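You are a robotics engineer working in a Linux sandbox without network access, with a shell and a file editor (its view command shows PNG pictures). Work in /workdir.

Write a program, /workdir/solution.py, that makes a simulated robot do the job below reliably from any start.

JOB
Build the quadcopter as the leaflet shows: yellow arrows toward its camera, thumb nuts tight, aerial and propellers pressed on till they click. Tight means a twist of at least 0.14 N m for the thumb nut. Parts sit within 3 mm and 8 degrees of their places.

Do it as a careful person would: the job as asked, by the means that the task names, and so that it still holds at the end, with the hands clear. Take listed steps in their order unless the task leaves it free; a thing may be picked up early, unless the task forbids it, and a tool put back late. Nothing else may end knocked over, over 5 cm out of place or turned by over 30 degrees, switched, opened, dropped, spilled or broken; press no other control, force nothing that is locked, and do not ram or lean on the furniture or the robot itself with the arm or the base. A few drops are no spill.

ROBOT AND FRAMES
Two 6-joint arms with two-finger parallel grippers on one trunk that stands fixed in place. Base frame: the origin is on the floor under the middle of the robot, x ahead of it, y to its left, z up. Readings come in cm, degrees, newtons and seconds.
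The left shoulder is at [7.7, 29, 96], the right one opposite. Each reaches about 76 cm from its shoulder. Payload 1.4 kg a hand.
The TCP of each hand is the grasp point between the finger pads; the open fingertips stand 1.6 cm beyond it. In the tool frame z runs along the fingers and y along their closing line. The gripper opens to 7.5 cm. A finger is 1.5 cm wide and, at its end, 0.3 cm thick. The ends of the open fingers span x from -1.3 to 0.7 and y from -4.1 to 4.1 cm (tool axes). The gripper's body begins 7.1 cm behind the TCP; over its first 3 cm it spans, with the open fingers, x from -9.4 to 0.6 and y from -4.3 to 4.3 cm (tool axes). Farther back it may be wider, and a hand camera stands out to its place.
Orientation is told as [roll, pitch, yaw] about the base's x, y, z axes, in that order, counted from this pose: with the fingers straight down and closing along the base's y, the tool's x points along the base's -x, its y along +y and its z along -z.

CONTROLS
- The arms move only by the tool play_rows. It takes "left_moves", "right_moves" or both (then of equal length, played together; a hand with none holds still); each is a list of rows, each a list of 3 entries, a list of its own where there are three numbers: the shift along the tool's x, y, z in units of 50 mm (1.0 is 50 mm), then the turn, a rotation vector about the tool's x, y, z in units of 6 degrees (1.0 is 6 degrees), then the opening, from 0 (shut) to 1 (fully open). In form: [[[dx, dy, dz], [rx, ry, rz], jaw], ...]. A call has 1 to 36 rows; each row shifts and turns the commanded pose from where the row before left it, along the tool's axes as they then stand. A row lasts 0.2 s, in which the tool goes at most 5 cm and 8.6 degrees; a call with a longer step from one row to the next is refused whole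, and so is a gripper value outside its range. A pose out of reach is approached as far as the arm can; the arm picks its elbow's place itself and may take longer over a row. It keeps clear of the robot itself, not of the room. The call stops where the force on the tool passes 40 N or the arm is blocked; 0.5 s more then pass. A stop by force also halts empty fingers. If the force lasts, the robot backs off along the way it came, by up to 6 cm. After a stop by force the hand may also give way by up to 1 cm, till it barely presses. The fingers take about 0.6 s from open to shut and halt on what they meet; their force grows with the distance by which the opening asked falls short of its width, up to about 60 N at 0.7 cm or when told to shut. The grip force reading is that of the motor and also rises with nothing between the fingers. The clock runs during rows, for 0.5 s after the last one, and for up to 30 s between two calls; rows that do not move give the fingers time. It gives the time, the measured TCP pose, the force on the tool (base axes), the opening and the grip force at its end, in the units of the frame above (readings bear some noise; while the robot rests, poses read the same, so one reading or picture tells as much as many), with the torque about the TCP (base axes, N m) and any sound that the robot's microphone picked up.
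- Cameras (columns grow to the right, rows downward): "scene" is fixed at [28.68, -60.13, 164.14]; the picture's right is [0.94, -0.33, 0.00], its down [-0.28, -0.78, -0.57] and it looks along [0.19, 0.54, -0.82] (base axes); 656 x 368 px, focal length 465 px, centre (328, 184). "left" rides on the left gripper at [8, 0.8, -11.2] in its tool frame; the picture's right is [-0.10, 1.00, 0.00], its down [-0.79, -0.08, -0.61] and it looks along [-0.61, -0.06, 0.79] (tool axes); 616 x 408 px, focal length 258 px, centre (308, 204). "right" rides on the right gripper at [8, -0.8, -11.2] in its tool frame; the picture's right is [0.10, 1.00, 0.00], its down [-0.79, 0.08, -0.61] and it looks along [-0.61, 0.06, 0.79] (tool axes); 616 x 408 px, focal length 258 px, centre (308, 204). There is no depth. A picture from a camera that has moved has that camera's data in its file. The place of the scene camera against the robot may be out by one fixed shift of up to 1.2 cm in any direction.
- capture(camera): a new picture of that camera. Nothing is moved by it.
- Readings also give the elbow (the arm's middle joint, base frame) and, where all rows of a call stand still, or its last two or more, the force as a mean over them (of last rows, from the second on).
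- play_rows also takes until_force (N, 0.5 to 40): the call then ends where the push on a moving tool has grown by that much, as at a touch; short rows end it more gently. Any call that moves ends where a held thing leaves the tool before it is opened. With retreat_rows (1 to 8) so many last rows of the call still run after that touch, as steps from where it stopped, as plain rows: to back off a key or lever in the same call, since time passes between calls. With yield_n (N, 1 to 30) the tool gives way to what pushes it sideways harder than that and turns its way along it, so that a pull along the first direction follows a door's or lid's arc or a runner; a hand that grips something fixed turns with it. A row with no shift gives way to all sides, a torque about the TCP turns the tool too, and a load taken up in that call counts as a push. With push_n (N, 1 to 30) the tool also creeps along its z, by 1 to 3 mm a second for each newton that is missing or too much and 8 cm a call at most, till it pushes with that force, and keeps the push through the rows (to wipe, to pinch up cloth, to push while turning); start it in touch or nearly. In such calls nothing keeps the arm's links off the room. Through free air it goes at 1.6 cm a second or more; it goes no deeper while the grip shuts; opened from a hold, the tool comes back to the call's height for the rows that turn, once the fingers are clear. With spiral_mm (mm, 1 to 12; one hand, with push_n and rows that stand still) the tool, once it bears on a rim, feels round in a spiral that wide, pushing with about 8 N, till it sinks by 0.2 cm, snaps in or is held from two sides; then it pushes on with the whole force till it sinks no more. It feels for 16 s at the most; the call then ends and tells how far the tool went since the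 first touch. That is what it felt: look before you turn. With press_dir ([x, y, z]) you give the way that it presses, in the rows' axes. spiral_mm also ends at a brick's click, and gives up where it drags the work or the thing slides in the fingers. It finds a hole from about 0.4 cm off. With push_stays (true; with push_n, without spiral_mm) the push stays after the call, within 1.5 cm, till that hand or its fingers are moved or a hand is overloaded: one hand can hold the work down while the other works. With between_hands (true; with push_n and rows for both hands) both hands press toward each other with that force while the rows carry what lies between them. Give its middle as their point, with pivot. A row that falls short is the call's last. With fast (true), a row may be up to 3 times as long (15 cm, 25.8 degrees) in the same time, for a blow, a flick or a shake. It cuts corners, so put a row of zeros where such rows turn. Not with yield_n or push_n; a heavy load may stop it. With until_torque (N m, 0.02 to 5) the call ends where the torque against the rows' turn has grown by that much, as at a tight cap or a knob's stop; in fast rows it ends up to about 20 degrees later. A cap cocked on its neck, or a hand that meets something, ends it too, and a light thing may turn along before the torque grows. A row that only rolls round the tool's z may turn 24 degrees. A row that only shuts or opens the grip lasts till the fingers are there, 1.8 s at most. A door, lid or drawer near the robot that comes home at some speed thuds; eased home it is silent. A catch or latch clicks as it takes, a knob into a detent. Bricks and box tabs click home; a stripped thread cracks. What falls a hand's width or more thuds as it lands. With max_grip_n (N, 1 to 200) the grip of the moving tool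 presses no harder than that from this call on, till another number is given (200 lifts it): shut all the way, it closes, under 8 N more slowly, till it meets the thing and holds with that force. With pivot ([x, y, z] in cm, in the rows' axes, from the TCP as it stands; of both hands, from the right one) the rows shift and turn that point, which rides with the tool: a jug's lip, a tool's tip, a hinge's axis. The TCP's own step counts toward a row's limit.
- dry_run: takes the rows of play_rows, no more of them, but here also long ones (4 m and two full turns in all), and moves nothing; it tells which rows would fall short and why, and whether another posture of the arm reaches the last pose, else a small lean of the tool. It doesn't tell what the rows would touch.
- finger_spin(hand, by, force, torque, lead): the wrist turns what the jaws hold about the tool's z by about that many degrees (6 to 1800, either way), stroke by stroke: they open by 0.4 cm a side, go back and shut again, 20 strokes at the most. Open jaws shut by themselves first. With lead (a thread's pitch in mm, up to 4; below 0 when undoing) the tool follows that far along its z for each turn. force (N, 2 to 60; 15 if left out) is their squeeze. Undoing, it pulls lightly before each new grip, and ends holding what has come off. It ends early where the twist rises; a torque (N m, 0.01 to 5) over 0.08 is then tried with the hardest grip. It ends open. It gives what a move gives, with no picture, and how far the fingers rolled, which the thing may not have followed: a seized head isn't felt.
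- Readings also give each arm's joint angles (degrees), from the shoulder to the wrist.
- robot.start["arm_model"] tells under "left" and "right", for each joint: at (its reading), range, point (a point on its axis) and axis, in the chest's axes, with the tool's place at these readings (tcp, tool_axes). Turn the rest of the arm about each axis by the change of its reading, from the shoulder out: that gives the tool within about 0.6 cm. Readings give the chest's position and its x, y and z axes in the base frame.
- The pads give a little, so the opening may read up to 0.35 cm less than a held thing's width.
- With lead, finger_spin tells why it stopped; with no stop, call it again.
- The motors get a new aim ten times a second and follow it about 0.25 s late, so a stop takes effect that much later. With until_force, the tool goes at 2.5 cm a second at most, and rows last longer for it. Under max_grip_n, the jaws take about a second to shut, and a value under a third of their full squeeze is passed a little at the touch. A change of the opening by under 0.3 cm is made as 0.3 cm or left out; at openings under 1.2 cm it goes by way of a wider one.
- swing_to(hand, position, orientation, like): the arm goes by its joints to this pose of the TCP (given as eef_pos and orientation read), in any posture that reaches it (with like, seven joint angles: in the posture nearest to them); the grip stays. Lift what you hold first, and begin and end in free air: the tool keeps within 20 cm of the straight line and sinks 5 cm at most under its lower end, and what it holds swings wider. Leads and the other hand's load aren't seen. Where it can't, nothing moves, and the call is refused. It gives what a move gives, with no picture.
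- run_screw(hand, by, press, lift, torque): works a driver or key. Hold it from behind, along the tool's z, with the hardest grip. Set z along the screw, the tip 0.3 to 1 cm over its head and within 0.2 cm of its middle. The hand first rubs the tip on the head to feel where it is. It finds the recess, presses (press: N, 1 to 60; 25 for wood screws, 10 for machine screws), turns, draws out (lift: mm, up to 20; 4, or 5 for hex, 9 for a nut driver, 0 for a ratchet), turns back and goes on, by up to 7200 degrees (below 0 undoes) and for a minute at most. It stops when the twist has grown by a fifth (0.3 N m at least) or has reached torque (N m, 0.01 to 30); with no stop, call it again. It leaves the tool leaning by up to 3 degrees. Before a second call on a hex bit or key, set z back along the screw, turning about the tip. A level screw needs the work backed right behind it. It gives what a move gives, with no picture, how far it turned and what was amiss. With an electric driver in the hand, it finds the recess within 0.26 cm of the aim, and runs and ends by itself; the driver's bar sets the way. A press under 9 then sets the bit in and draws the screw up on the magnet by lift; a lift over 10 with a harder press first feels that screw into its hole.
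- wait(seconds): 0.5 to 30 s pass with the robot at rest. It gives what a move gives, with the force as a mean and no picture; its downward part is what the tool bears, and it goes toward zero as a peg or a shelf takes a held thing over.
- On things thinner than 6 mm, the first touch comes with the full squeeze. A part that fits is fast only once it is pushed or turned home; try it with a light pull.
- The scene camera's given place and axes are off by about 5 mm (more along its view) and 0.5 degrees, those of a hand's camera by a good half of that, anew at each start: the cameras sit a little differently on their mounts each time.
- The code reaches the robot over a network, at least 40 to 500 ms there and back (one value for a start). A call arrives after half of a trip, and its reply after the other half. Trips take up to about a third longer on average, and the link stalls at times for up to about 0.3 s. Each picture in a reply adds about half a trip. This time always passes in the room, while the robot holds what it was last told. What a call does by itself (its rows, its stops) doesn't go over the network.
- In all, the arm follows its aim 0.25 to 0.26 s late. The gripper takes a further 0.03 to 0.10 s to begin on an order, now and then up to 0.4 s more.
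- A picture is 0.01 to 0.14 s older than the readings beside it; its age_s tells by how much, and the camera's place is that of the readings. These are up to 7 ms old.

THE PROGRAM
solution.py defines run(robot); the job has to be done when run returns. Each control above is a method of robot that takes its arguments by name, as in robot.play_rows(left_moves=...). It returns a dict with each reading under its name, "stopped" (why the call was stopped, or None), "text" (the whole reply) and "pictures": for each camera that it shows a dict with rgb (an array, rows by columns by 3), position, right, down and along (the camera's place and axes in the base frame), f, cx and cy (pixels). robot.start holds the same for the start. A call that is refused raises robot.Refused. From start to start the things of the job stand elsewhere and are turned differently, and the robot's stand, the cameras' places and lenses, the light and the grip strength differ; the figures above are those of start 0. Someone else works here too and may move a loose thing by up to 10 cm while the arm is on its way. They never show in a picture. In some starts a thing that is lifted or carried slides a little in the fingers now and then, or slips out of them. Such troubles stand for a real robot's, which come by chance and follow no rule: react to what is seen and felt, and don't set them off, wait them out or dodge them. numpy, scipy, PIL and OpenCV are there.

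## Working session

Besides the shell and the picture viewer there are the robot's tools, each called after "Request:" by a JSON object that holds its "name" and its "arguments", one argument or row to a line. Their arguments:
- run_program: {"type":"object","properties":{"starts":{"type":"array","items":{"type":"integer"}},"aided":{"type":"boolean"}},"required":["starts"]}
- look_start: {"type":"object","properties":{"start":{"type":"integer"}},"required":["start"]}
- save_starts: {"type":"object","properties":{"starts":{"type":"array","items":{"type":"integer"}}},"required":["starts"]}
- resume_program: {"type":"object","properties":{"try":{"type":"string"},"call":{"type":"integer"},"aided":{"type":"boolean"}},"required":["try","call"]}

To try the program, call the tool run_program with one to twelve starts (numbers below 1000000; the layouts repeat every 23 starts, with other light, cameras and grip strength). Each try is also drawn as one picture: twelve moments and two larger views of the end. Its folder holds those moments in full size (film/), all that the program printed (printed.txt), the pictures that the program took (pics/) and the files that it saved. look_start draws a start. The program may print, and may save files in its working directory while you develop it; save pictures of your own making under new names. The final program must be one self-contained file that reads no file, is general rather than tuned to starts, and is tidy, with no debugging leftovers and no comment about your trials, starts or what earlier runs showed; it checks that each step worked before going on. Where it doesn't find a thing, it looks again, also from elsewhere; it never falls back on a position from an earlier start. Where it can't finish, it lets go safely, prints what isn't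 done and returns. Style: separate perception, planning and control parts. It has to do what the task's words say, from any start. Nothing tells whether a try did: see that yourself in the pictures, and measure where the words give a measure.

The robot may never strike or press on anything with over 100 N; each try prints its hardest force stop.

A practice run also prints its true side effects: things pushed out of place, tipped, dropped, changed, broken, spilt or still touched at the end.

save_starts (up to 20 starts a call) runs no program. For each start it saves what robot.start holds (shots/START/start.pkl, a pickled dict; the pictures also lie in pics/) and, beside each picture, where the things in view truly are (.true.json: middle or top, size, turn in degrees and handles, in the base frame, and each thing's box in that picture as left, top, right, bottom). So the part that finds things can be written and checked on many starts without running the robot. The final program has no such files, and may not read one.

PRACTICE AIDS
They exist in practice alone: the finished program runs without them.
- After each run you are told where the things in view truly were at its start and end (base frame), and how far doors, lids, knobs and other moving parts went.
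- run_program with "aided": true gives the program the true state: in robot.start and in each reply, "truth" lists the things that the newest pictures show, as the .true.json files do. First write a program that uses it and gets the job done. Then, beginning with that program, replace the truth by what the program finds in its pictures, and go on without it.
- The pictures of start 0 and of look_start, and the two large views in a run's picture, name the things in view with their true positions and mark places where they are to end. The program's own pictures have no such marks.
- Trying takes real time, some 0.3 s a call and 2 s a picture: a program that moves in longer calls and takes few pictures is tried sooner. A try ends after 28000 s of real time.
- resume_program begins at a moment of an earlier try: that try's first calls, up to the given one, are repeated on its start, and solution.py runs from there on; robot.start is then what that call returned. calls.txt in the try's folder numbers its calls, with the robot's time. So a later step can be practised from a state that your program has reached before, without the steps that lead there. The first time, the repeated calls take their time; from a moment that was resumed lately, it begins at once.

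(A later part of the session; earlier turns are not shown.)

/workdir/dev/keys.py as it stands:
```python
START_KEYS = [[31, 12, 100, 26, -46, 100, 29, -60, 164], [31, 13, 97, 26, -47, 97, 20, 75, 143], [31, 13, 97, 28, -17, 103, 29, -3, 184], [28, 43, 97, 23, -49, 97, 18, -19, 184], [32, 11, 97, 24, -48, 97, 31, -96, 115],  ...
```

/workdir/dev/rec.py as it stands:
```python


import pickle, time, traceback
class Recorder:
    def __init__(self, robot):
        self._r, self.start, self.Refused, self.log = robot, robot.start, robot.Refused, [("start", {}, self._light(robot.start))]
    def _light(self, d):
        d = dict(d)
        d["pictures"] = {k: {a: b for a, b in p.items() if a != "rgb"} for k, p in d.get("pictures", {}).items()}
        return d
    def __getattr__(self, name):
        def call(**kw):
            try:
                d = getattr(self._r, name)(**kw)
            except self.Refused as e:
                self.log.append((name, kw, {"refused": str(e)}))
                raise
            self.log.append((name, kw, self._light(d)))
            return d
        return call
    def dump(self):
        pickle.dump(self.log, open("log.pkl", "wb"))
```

```bash
cd /workdir; ls -la . src dev hist | head -100; wc -l src/*.py dev/*.py; cat build.sh
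```

```text
.:
total 88
drwxr-xr-x  8 agent agent  4096 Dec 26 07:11 .
drwxr-xr-x 22 root  root   4096 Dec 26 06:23 ..
-rwxr-xr-x  1 agent agent   357 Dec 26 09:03 build.sh
drwxr-xr-x  2 agent agent  4096 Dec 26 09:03 dev
drwxr-xr-x  2 agent agent  4096 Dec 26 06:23 pics
drwxr-xr-x 37 agent agent  4096 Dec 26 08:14 runs
drwxr-xr-x 25 agent agent  4096 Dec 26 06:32 shots
-rw-r--r--  1 agent agent 46095 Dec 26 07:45 solution.py
drwxr-xr-x  2 agent agent  4096 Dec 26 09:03 src
drwxr-xr-x  3 agent agent  4096 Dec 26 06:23 start0

dev:
total 88
drwxr-xr-x 2 agent agent  4096 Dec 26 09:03 .
drwxr-xr-x 8 agent agent  4096 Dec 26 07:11 ..
-rw-r--r-- 1 agent agent   127 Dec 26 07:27 all.py
-rw-r--r-- 1 agent agent  6527 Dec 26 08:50 data.py
-rw-r--r-- 1 agent agent   278 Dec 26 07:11 env.py
-rw-r--r-- 1 agent agent   957 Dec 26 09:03 keys.py
-rw-r--r-- 1 agent agent  1451 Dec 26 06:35 kin.py
-rw-r--r-- 1 agent agent  2190 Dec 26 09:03 mock.py
-rw-r--r-- 1 agent agent   943 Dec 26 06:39 mont.py
-rw-r--r-- 1 agent agent  3229 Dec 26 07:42 params.pkl
-rw-r--r-- 1 agent agent   805 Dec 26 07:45 rec.py
-rw-r--r-- 1 agent agent  4487 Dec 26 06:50 sfm.py
-rw-r--r-- 1 agent agent 12043 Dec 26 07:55 shapes.py
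-rw-r--r-- 1 agent agent  3248 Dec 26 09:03 trace.py
-rw-r--r-- 1 agent agent  4025 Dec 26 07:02 x1.py
-rw-r--r-- 1 agent agent   156 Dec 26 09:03 x_arms.py
-rw-r--r-- 1 agent agent   665 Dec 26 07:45 x_survey.py
-rw-r--r-- 1 agent agent  2404 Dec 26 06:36 xlib.py

src:
total 136
drwxr-xr-x 2 agent agent  4096 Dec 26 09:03 .
drwxr-xr-x 8 agent agent  4096 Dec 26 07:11 ..
-rw-r--r-- 1 agent agent  8815 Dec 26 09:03 10_geometry.py
-rw-r--r-- 1 agent agent 11752 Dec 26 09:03 20_parts.py
-rw-r--r-- 1 agent agent  7481 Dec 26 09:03 30_kinematics.py
-rw-r--r-- 1 agent agent 10057 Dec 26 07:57 40_views.py
-rw-r--r-- 1 agent agent  9328 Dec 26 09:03 45_fit.py
-rw-r--r-- 1 agent agent 15912 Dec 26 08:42 50_find.py
-rw-r--r-- 1 agent agent  4072 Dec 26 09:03 55_scene.py
-rw-r--r-- 1 agent agent 30261 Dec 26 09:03 60_plan.py
-rw-r--r-- 1 agent agent  6437 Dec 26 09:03 70_control.py
-rw-r--r-- 1 agent agent  8414 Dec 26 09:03 80_job.py
   216 src/10_geometry.py
   217 src/20_parts.py
   157 src/30_kinematics.py
   195 src/40_views.py
   170 src/45_fit.py
   278 src/50_find.py
    76 src/55_scene.py
   489 src/60_plan.py
   139 src/70_control.py
   188 src/80_job.py
     1 dev/all.py
   115 dev/data.py
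     6 dev/env.py
     1 dev/keys.py
    27 dev/kin.py
    36 dev/mock.py
    17 dev/mont.py
    22 dev/rec.py
    73 dev/sfm.py
   162 dev/shapes.py
    42 dev/trace.py
    62 dev/x1.py
     6 dev/x_arms.py
    17 dev/x_survey.py
    43 dev/xlib.py
  2755 total
#!/bin/bash
# usage: build.sh [experiment file]  -> solution.py (with tracing if an experiment is given)
cd /workdir; mkdir -p hist
if [ -n "$1" ]; then cat src/*.py dev/rec.py dev/keys.py dev/trace.py "$@" > solution.py; else cat src/*.py > solution.py; fi
n=$(ls runs | cut -d_ -f1 | sort -n | tail -1); cp solution.py hist/$(printf %03d $((10#$n+1))).pyls: cannot access 'hist': No such file or directory
```

```bash
cd /workdir; cat src/00*.py src/10_geometry.py src/20_parts.py
```

```text
"""Builds the quadcopter of the leaflet with two arms and their hand cameras.

Lengths are in cm and angles in radians unless a name says otherwise. A pose is a 4 x 4 matrix in
the robot's base frame.
"""
import collections
import functools
import itertools
import math

import cv2
import numpy as np
from scipy import ndimage
from scipy.spatial import ConvexHull
from scipy.spatial.distance import cdist
from scipy.spatial.transform import Rotation

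# ======================================================================================== geometry

X, Y, Z = np.eye(3)
rad = np.radians
norm = np.linalg.norm


def unit(v):
    return v / np.maximum(norm(v, axis=-1, keepdims=True), 1e-9)


def wrap(angle):
    return (angle + np.pi) % (2 * np.pi) - np.pi


def skew(v):
    s = np.zeros(np.shape(v)[:-1] + (3, 3))
    s[..., 0, 1], s[..., 0, 2], s[..., 1, 2] = -v[..., 2], v[..., 1], -v[..., 0]
    return s - np.swapaxes(s, -1, -2)


def pose(rotation=np.eye(3), position=(0, 0, 0)):
    rotation, position = np.asarray(rotation, float), np.asarray(position, float)
    t = np.zeros(np.broadcast_shapes(rotation.shape[:-2], position.shape[:-1]) + (4, 4))
    t[..., :3, :3], t[..., :3, 3], t[..., 3, 3] = rotation, position, 1
    return t


def shift(x=0.0, y=0.0, z=0.0):
    return pose(position=np.stack(np.broadcast_arrays(x, y, z), -1))


def turn(axis, angle, about=(0, 0, 0)):
    """The pose that turns about the unit vector axis through the point about."""
    k, a = skew(np.asarray(axis, float)), np.asarray(angle, float)[..., None, None]
    r = np.eye(3) + np.sin(a) * k + (1 - np.cos(a)) * (k @ k)
    about = np.asarray(about, float)
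    return pose(r, about - (r @ about[..., None])[..., 0])


def inverse(t):
    r = np.swapaxes(t[..., :3, :3], -1, -2)
    return pose(r, -(r @ t[..., :3, 3:])[..., 0])


def apply(t, points):
    points = np.asarray(points, float)
    if points.ndim == 1:
        return t[..., :3, :3] @ points + t[..., :3, 3]
    return points @ np.swapaxes(t[..., :3, :3], -1, -2) + t[..., None, :3, 3]


def rotvec(r):
    return Rotation.from_matrix(r[..., :3, :3]).as_rotvec()


def nudge(step):
    """The pose of a shift step[:3] and a rotation vector step[3:]."""
    return pose(Rotation.from_rotvec(step[3:]).as_matrix(), step[:3])


def offset(a, b):
    """The step for which a @ nudge(step) is b."""
    d = inverse(a) @ b
    return np.r_[d[:3, 3], rotvec(d)]


def adjoint(t):
    """Maps a small step in the axes of pose t to the same motion in the base frame."""
    r = t[:3, :3]
    return np.block([[r, skew(t[:3, 3]) @ r], [np.zeros((3, 3)), r]])


def moved(t, by):
    return pose(position=by) @ t


def heading(v):
    return np.arctan2(v[..., 1], v[..., 0])


def angle_between(a, b):
    return np.arccos(np.clip(np.sum(unit(a) * unit(b), -1), -1, 1))


def blend(a, b, count):
    """Poses at equal steps after a, up to b."""
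    share = np.arange(1, count + 1)[:, None] / count
    spin = Rotation.from_rotvec(share * rotvec(a[:3, :3].T @ b[:3, :3])).as_matrix()
    return pose(a[:3, :3] @ spin, a[:3, 3] + share * (b[:3, 3] - a[:3, 3]))


class Solid:
    """A convex solid of one material; top names another material for its upper face."""

    def __init__(self, corners, material, top=None):
        self.corners, self.material, self.top = np.asarray(corners, float), material, top

    def placed(self, t):
        return Solid(apply(t, self.corners), self.material, self.top)


def box(xs, ys, zs, material, top=None):
    return Solid(list(itertools.product(xs, ys, zs)), material, top)


def lathe(profile, material, top=None, at=(0, 0), sides=20):
    """A round solid about an upright axis, from (radius, height) pairs."""
    a = np.arange(sides) * 2 * np.pi / sides
    grow = 2 / (1 + math.cos(math.pi / sides))
    rings = [np.c_[at[0] + r * grow * np.cos(a), at[1] + r * grow * np.sin(a), np.full(sides, z)]
             for r, z in profile]
    return Solid(np.vstack(rings), material, top)


def rod(radius, zs, material, top=None, at=(0, 0), sides=20):
    return lathe([(radius, z) for z in zs], material, top, at, sides)


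def prism(outline, zs, material):
    return Solid([(x, y, z) for x, y in outline for z in zs], material)


class Shape:
    """A rigid union of convex solids, with points along its edges and on its faces."""

    def __init__(self, solids, spacing=0.22):
        self.solids, self.spacing = solids, spacing
        planes, materials, self.starts, edges, skin = [], [], [], [], []
        for solid in solids:
            first = len(planes)
            self.starts.append(first)
            hull = ConvexHull(solid.corners)
            same = np.abs(hull.equations[:, None] - hull.equations).max(-1) < 1e-4
            kept, face = np.unique(same.argmax(1), return_inverse=True)
            planes += list(hull.equations[kept])
            materials += [MATERIALS.index(solid.top if solid.top and plane[2] > 0.95 else solid.material)
                          for plane in hull.equations[kept]]
            edges += self._edge_points(hull, face + first)
            skin += self._face_points(hull, face + first)
        planes, edges, skin = np.array(planes), np.vstack(edges), np.vstack(skin)
        self.normals, self.levels, self.materials = planes[:, :3], -planes[:, 3], np.array(materials)
        self.corners = np.vstack([solid.corners for solid in solids])
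        self.low, self.high = self.corners.min(0), self.corners.max(0)
        self.middle = (self.low + self.high) / 2
        self.radius = norm(self.corners - self.middle, axis=1).max()
        edges = edges[self.depth(edges[:, :3]) < 0.02]
        self.edge_points, self.edge_tangents = edges[:, :3], edges[:, 3:6]
        self.edge_faces, self.edge_lengths = edges[:, 6:8].astype(int), edges[:, 8]
        a, b = self.edge_faces.T
        self.edge_creases = (np.sum(self.normals[a] * self.normals[b], 1) < 0.65) | (self.materials[a] != self.materials[b])
        faces = skin[:, 3].astype(int)
        bare = self.depth(skin[:, :3] + 0.02 * self.normals[faces]) < 0
        self.skin_points, self.skin_faces = skin[bare, :3], faces[bare]
        cloud = np.vstack([self.corners, self.edge_points, self.skin_points])
        self.cloud = cloud[np.unique(np.round(cloud / 0.3), axis=0, return_index=True)[1]]

    def _edge_points(self, hull, face):
        out = []
        for i, (corners, neighbours) in enumerate(zip(hull.simplices, hull.neighbors)):
            for k, j in enumerate(neighbours):
                if face[i] < face[j]:
                    a, b = hull.points[np.delete(corners, k)]
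                    length = norm(b - a)
                    n = max(1, round(length / self.spacing))
                    along = a + (np.arange(n)[:, None] + 0.5) / n * (b - a)
                    out.append(np.c_[along, np.tile([*(b - a) / length, face[i], face[j], length / n], (n, 1))])
        return out

    def _face_points(self, hull, face):
        a, b, c = np.swapaxes(hull.points[hull.simplices], 0, 1)
        area = np.cumsum(norm(np.cross(b - a, c - a), axis=1) / 2)
        k = np.arange(max(4, int(area[-1] / (1.3 * self.spacing) ** 2))) + 0.5
        i = np.searchsorted(area, k / len(k) * area[-1])
        s, t = np.sqrt(k * 0.7548777 % 1)[:, None], (k * 0.5698403 % 1)[:, None]
        return [np.c_[a[i] * (1 - s) + s * (b[i] * (1 - t) + c[i] * t), face[i]]]

    def depth(self, points):
        """How far points lie inside the shape; outside, at most their distance, negated."""
        outside = np.maximum.reduceat(points @ self.normals.T - self.levels, self.starts, axis=-1)
        return -outside.min(-1)

    def cast(self, origin, directions):
        """The range and the face at which rays from origin meet the shape (inf, -1 if they miss)."""
        ranges, faces = np.full(len(directions), np.inf), np.full(len(directions), -1)
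        origins = np.broadcast_to(origin, directions.shape)
        ends = (np.stack([self.low, self.high])[:, None] - origins) / (directions + 1e-12)
        near = np.flatnonzero(ends.min(0).max(1) <= ends.max(0).min(1))
        if len(near):
            rate = directions[near].astype(np.float32) @ self.normals.T.astype(np.float32) + 1e-12
            room = self.levels - (origin if np.ndim(origin) == 1 else origin[near]) @ self.normals.T
            reach = room.astype(np.float32) / rate
            entries = np.where(rate < 0, reach, -np.inf)
            enter = np.maximum.reduceat(entries, self.starts, axis=1)
            leave = np.minimum.reduceat(np.where(rate > 0, reach, np.inf), self.starts, axis=1)
            first = np.where((enter <= leave) & (enter > 0), enter, np.inf).min(1)
            ranges[near] = first
            faces[near] = np.where(np.isfinite(first), (entries == first[:, None]).argmax(1), -1)
        return ranges, faces


# =========================================================================================== parts

# Each material's colour relative to the mat's: hue and its spread, range of saturation, range of lightness.
COLOURS = {"mat": (0, 0, (0, 0), (0.55, 1.25)), "white": (27, 10, (0.09, 0.16), (0.55, 1.8)),
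           "dark": (5, 20, (0.04, 0.11), (0, 0.7)), "red": (0, 5, (0.6, 2), (0.08, 0.85)),
           "orange": (20, 5, (0.7, 1.6), (0.2, 1.25)), "yellow": (52, 9, (0.4, 1.2), (0.2, 1.5)),
           "green": (143, 12, (0.25, 0.9), (0.08, 0.8)), "blue": (223, 8, (0.4, 1.2), (0.12, 1.1)),
           "wood": (33, 4, (0.28, 0.48), (0.6, 1.4))}
MATERIALS = [*COLOURS, "mixed"]
MAT, WHITE, DARK, YELLOW, WOOD, MIXED = map(MATERIALS.index, ("mat", "white", "dark", "yellow", "wood", "mixed"))
MAT_TOP, TABLE_TOP = 75.0, 74.4
CORNERS = [(1, 1), (1, -1), (-1, -1), (-1, 1)]

PLATE_TOP, POST_PITCH, POST_TOP = 1.6, 3.0, 4.6
ARM_THICK, BOARD_THICK, SPACER_TALL, NUT_TALL = 0.95, 0.24, 2.1, 1.1
MOTOR_OUT, BELL_TOP, SHAFT_TOP = 8.82, 2.36, 3.22
SOCKET_BACK, SOCKET_TOP, AERIAL_PIN = 1.2, 2.8, 1.1
BLADE_PITCH = {"green propeller": -0.31, "white propeller": 0.31}


def hole(height, at=(0, 0), material="dark"):
    """The mouth of a bore, as a spot on the face that it opens in."""
    return rod(0.3, (height - 0.01, height + 0.01), material, at=at, sides=10)


def board_solids(material):
    outline = [(a * x, b * y) for a, b in CORNERS for x, y in ((4.11, 3.82), (3.82, 4.11))]
    holes = [hole(BOARD_THICK, (a * POST_PITCH, b * POST_PITCH), "mixed") for a, b in CORNERS]
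    return [prism(outline, (0, BOARD_THICK), material)] + holes


def arrow(tail, tip, half_width, height):
    return prism([(tail, -half_width), (tail, half_width), (tip, 0)], (height - 0.01, height + 0.01), "yellow")


def mat_solids():
    """The mat on its wooden board. Origin: the middle of its top."""
    return [box((-19, 19), (-44, 44), (-0.6, -0.05), "wood"), box((-18.47, 18.47), (-43.48, 43.48), (-0.05, 0), "mat")]


def tray_holders():
    """The holders that are fixed on the mat, as shapes and their places on it."""
    pin = Shape([rod(0.72, (0, 0.5), "white", sides=12), rod(0.2, (0.5, 1.4), "mixed", sides=6)])
    rest = Shape([box((-1.5, 1.5), (-0.6, 0.6), (0, PLATE_TOP), "white")])
    rail = Shape([box((-3.5, 3.5), (-0.4, 0.4), (0, 0.8), "white")])
    cup = Shape([rod(1.3, (0, 1.5), "white", sides=16), hole(1.5)])
    holders = [(cup, shift(10, 21.5))]
    for k in range(4):
        holders += [(rest, shift(7.5 - 7 * k, 40)), (pin, shift(2 - 5.5 * k, 21.5))]
        holders += [(pin, shift(1.5 - 5.5 * k, y)) for y in (-23.5, -36)]
    return holders + [(rail, shift(11.5, y + side)) for y in (-23.5, -36) for side in (-1.8, 1.8)]


def base_solids():
    """Origin: the middle of the plate's top; x points to the camera."""
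    solids = [box((-4.1, 4.1), (-4.1, 4.1), (-0.2, 0), "dark"), box((-3.9, 4.5), (-2.27, 2.27), (-1.6, -0.2), "mixed"),
              box((4.48, 6.31), (-0.95, 0.95), (0.15, 1.97), "yellow"),
              rod(0.6, (6.31, 7.16), "dark", sides=12).placed(shift(z=1.15) @ turn(Y, np.pi / 2))]
    for a, b in CORNERS:
        post = (a * POST_PITCH, b * POST_PITCH)
        solids += [rod(0.24, (0, 3.2), "dark", at=post, sides=8),
                   lathe([(0.24, 3.2), (0.24, POST_TOP - 0.1), (0.17, POST_TOP)], "mixed", at=post, sides=8),
                   lathe([(0.19, 0), (0.19, 0.65), (0.1, 0.9)], "mixed", at=(a * 1.55, b * 1.55), sides=8)]
    return solids


def arm_solids(colour):
    """Origin: the lower mouth of the hole for the post; x points to the motor."""
    motor = (MOTOR_OUT, 0)
    return [box((-2.92, 1.12), (-0.81, 0.81), (0, ARM_THICK), colour), box((1.12, MOTOR_OUT), (-0.78, 0.78), (0, 0.85), colour),
            box((2.2, 7.5), (-0.34, 0.34), (0.85, 1.1), "mixed"), box((4.43, 5.21), (-0.81, 0.81), (-0.05, 1.13), "dark"),
            rod(1.59, (0, 0.78), colour, at=motor), rod(1.36, (0.78, BELL_TOP), "mixed", at=motor),
            rod(0.27, (BELL_TOP, SHAFT_TOP), "mixed", at=motor, sides=8),
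            lathe([(0.7, -1.6), (0.85, 0)], "dark", at=motor, sides=12),
            hole(ARM_THICK, material="mixed"), hole(ARM_THICK, (-2.06, 0), "mixed")]


def power_board_solids():
    """Origin: the middle of the underside; x points along the arrow."""
    capacitors = [rod(0.45, (BOARD_THICK, 1.66), "dark", "white", at=(-3.07, y), sides=12) for y in (-0.7, 0.7)]
    heat_sink = box((-1.68, 1.68), (-1.61, 1.61), (BOARD_THICK, 1.43), "mixed")
    return board_solids("green") + capacitors + [heat_sink, arrow(2.65, 3.92, 0.78, BOARD_THICK)]


def deck_solids():
    """Origin: the middle of the underside; x points along the arrow."""
    block = Solid([(a * (2.5 - inset), b * (1.5 - inset), z) for a, b in CORNERS
                   for inset, z in ((0, BOARD_THICK), (0, 1.48), (0.2, 1.68))], "dark")
    socket = rod(0.76, (1.68, SOCKET_TOP), "mixed", "white", at=(-SOCKET_BACK, 0), sides=16)
    return board_solids("dark") + [block, socket, hole(SOCKET_TOP, (-SOCKET_BACK, 0)), arrow(0.78, 2.29, 1.07, 1.68)]


def ring_solids(radius, height, material):
    """Origin: the middle of the underside."""
    return [rod(radius, (0, height), material), hole(0), hole(height)]


def aerial_solids():
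    """Origin: the tip of the pin; z points to the head."""
    return [lathe([(0.15, 0), (0.27, 0.2), (0.27, AERIAL_PIN)], "mixed", sides=8), rod(0.62, (AERIAL_PIN, 1.8), "dark", sides=12),
            rod(0.3, (1.8, 5.29), "dark", sides=8), lathe([(1.9, 5.29), (1.9, 6.37), (1.52, 6.78)], "white")]


def propeller_solids(colour, pitch):
    """Origin: the mouth of the bore; x runs along the blades."""
    a = np.arange(14) * 2 * np.pi / 14
    rim = np.c_[3.2 * np.cos(a), 0.85 * np.sin(a), 0 * a]
    blade = Solid(np.vstack([rim, [(1.6 * u, 0, 0.11 * v) for u, v in CORNERS]]), colour)
    blade = blade.placed(shift(3.13, 0, 0.54) @ turn(X, pitch))
    hub = lathe([(0.785, 0), (0.785, 1.25), (0.65, 1.75), (0.4, 2.0)], colour, sides=12)
    return [hub, hole(0), blade, blade.placed(turn(Z, np.pi))]


def finger_solids(side):
    """In the tool's axes, with the jaws shut. Each section is (z, least x, inner y, outer y)."""
    sections = [(1.55, -0.55, 0, 0.22), (-0.9, -2.4, 0, 0.6), (-5.2, -6.6, 0.35, 2.33), (-6.9, -8, 0.45, 2.3)]
    rings = [[(x, side * y, z) for x in (least, 0.6) for y in (inner, outer)] for z, least, inner, outer in sections]
    return [Solid(a + b, "dark") for a, b in zip(rings, rings[1:])]


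FINGERS = [Shape(finger_solids(side)) for side in (1, -1)]
PALM = Shape([box((-9.4, 0.6), (-4.3, 4.3), (-9, -7.1), "dark"), box((-8.5, 0.6), (-3.9, 3.9), (-7.1, -6), "dark"),
              rod(3, (-15, -9), "dark", at=(-4.4, 0), sides=8)])


def settled(shape, down, weight_at):
    """The pose in which a shape comes to lie on the mat when it is put there with this side down."""
    planes, down = ConvexHull(shape.corners).equations, np.asarray(down, float)
    for _ in range(8):
        down = planes[np.argmax(planes[:, :3] @ down / -(planes[:, :3] @ weight_at + planes[:, 3])), :3]
    lean = pose(Rotation.align_vectors([-Z], [down])[0].as_matrix())
    middle = apply(lean, shape.middle)
    return moved(lean, [-middle[0], -middle[1], MAT_TOP - apply(lean, shape.corners)[:, 2].min()])


class Kind:
    """One sort of part: its shape, its telling colour, and the ways in which it may lie.

    Its symmetries are the turns that leave it as it is; round parts may also spin about their z.
    """

    def __init__(self, name, solids, colour, count, downs, weight_at=None, symmetries=(), is_round=False, rests_on_mat=1):
        self.name, self.shape, self.colour, self.count = name, Shape(solids), MATERIALS.index(colour), count
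        self.weight_at = self.shape.middle if weight_at is None else np.array(weight_at, float)
        self.rests = [settled(self.shape, down, self.weight_at) for down in downs]
        self.symmetries, self.is_round = np.array([np.eye(4), *symmetries]), is_round
        self.rests_on_mat = rests_on_mat

    def gap(self, a, b):
        """How far apart the middles of two poses are, and the least turn between them in degrees."""
        twins = a @ self.symmetries
        turns = angle_between(twins[:, :3, 2], b[:3, 2]) if self.is_round else norm(rotvec(inverse(twins) @ b), axis=1)
        return norm(apply(a, self.shape.middle) - apply(b, self.shape.middle)), np.degrees(turns.min())

    def alike(self, a, b, distance, degrees):
        if norm(a[:3, 3] - b[:3, 3]) > distance + 2 * self.shape.radius:
            return False
        apart, turned = self.gap(a, b)
        return apart < distance and turned < degrees


def ring_kind(name, radius, height, colour):
    flip = turn(X, np.pi, (0, 0, height / 2))
    return Kind(name, ring_solids(radius, height, colour), colour, 4, [-Z, X], symmetries=[flip], is_round=True)


MAT_SHAPE, HOLDERS = Shape(mat_solids(), spacing=1.0), tray_holders()
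BASE = Kind("base plate", base_solids(), "dark", 1, [-Z])
ORANGE_ARM, BLUE_ARM = (Kind(colour + " motor arm", arm_solids(colour), colour, 2, [-Z, Y, -Y, Z], (6.3, 0, 0.8), rests_on_mat=3)
                        for colour in ("orange", "blue"))
POWER_BOARD = Kind("power board", power_board_solids(), "green", 1, [-Z, Z], (0, 0, 0.4))
DECK = Kind("controller deck", deck_solids(), "dark", 1, [-Z, Z], (0, 0, 0.5))
SPACER = ring_kind("spacer", 0.635, SPACER_TALL, "red")
NUT = ring_kind("thumb nut", 1.05, NUT_TALL, "yellow")
AERIAL = Kind("aerial", aerial_solids(), "dark", 1, [X, Z], (0, 0, 4.8), is_round=True)
GREEN_PROPELLER, WHITE_PROPELLER = PROPELLERS = [
    Kind(name, propeller_solids(name.split()[0], pitch), name.split()[0], 2, [-Z, Y], (0, 0, 0.7), [turn(Z, np.pi)], rests_on_mat=2)
    for name, pitch in BLADE_PITCH.items()]
LOOSE_KINDS = [POWER_BOARD, ORANGE_ARM, BLUE_ARM, DECK, GREEN_PROPELLER, NUT, SPACER, AERIAL, WHITE_PROPELLER]
for _kind in (ORANGE_ARM, BLUE_ARM):
    _kind.rests.append(shift(-ORANGE_ARM.shape.middle[0], 0, MAT_TOP + PLATE_TOP))


class Slot:
    """A part's place in the drone, in the axes of the part that bears it, and how far it slides on to get there."""

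    def __init__(self, name, kind, host, at, entry):
        self.name, self.kind, self.host, self.pose, self.entry, self.part = name, kind, host, at, entry, None

    @property
    def goal(self):
        return (self.host.part.pose if self.host.part else self.host.goal) @ self.pose


def leaflet_steps(base):
    """The slots of each step of the leaflet, in its order, for the base plate that the pictures show."""
    plate = Slot(BASE.name, BASE, None, None, 0)
    plate.part = base
    corners = ["front left", "front right", "rear right", "rear left"]
    posts = [shift(a * POST_PITCH, b * POST_PITCH) @ turn(Z, math.atan2(b, a)) for a, b in CORNERS]
    levels = np.cumsum([0, ARM_THICK, BOARD_THICK, SPACER_TALL, BOARD_THICK])

    def on_posts(kinds, level):
        return [Slot(f"{corner} {kind.name}", kind, plate, post @ shift(z=level), POST_TOP - level)
                for corner, kind, post in zip(corners, kinds, posts)]

    def board(kind, level):
        return Slot(kind.name, kind, plate, shift(z=level), POST_TOP - level)

    arms, deck = on_posts([ORANGE_ARM] * 2 + [BLUE_ARM] * 2, 0), board(DECK, levels[3])
    aerial = Slot(AERIAL.name, AERIAL, deck, shift(-SOCKET_BACK, 0, SOCKET_TOP - AERIAL_PIN), AERIAL_PIN)
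    propellers = [Slot(f"{corner} {kind.name}", kind, arm, shift(MOTOR_OUT, 0, BELL_TOP), SHAFT_TOP - BELL_TOP)
                  for corner, kind, arm in zip(corners, PROPELLERS * 2, arms)]
    return [arms, [board(POWER_BOARD, levels[1])], on_posts([SPACER] * 4, levels[2]), [deck],
            on_posts([NUT] * 4, levels[4]), [aerial], propellers]cat: 'src/00*.py': No such file or directory
```

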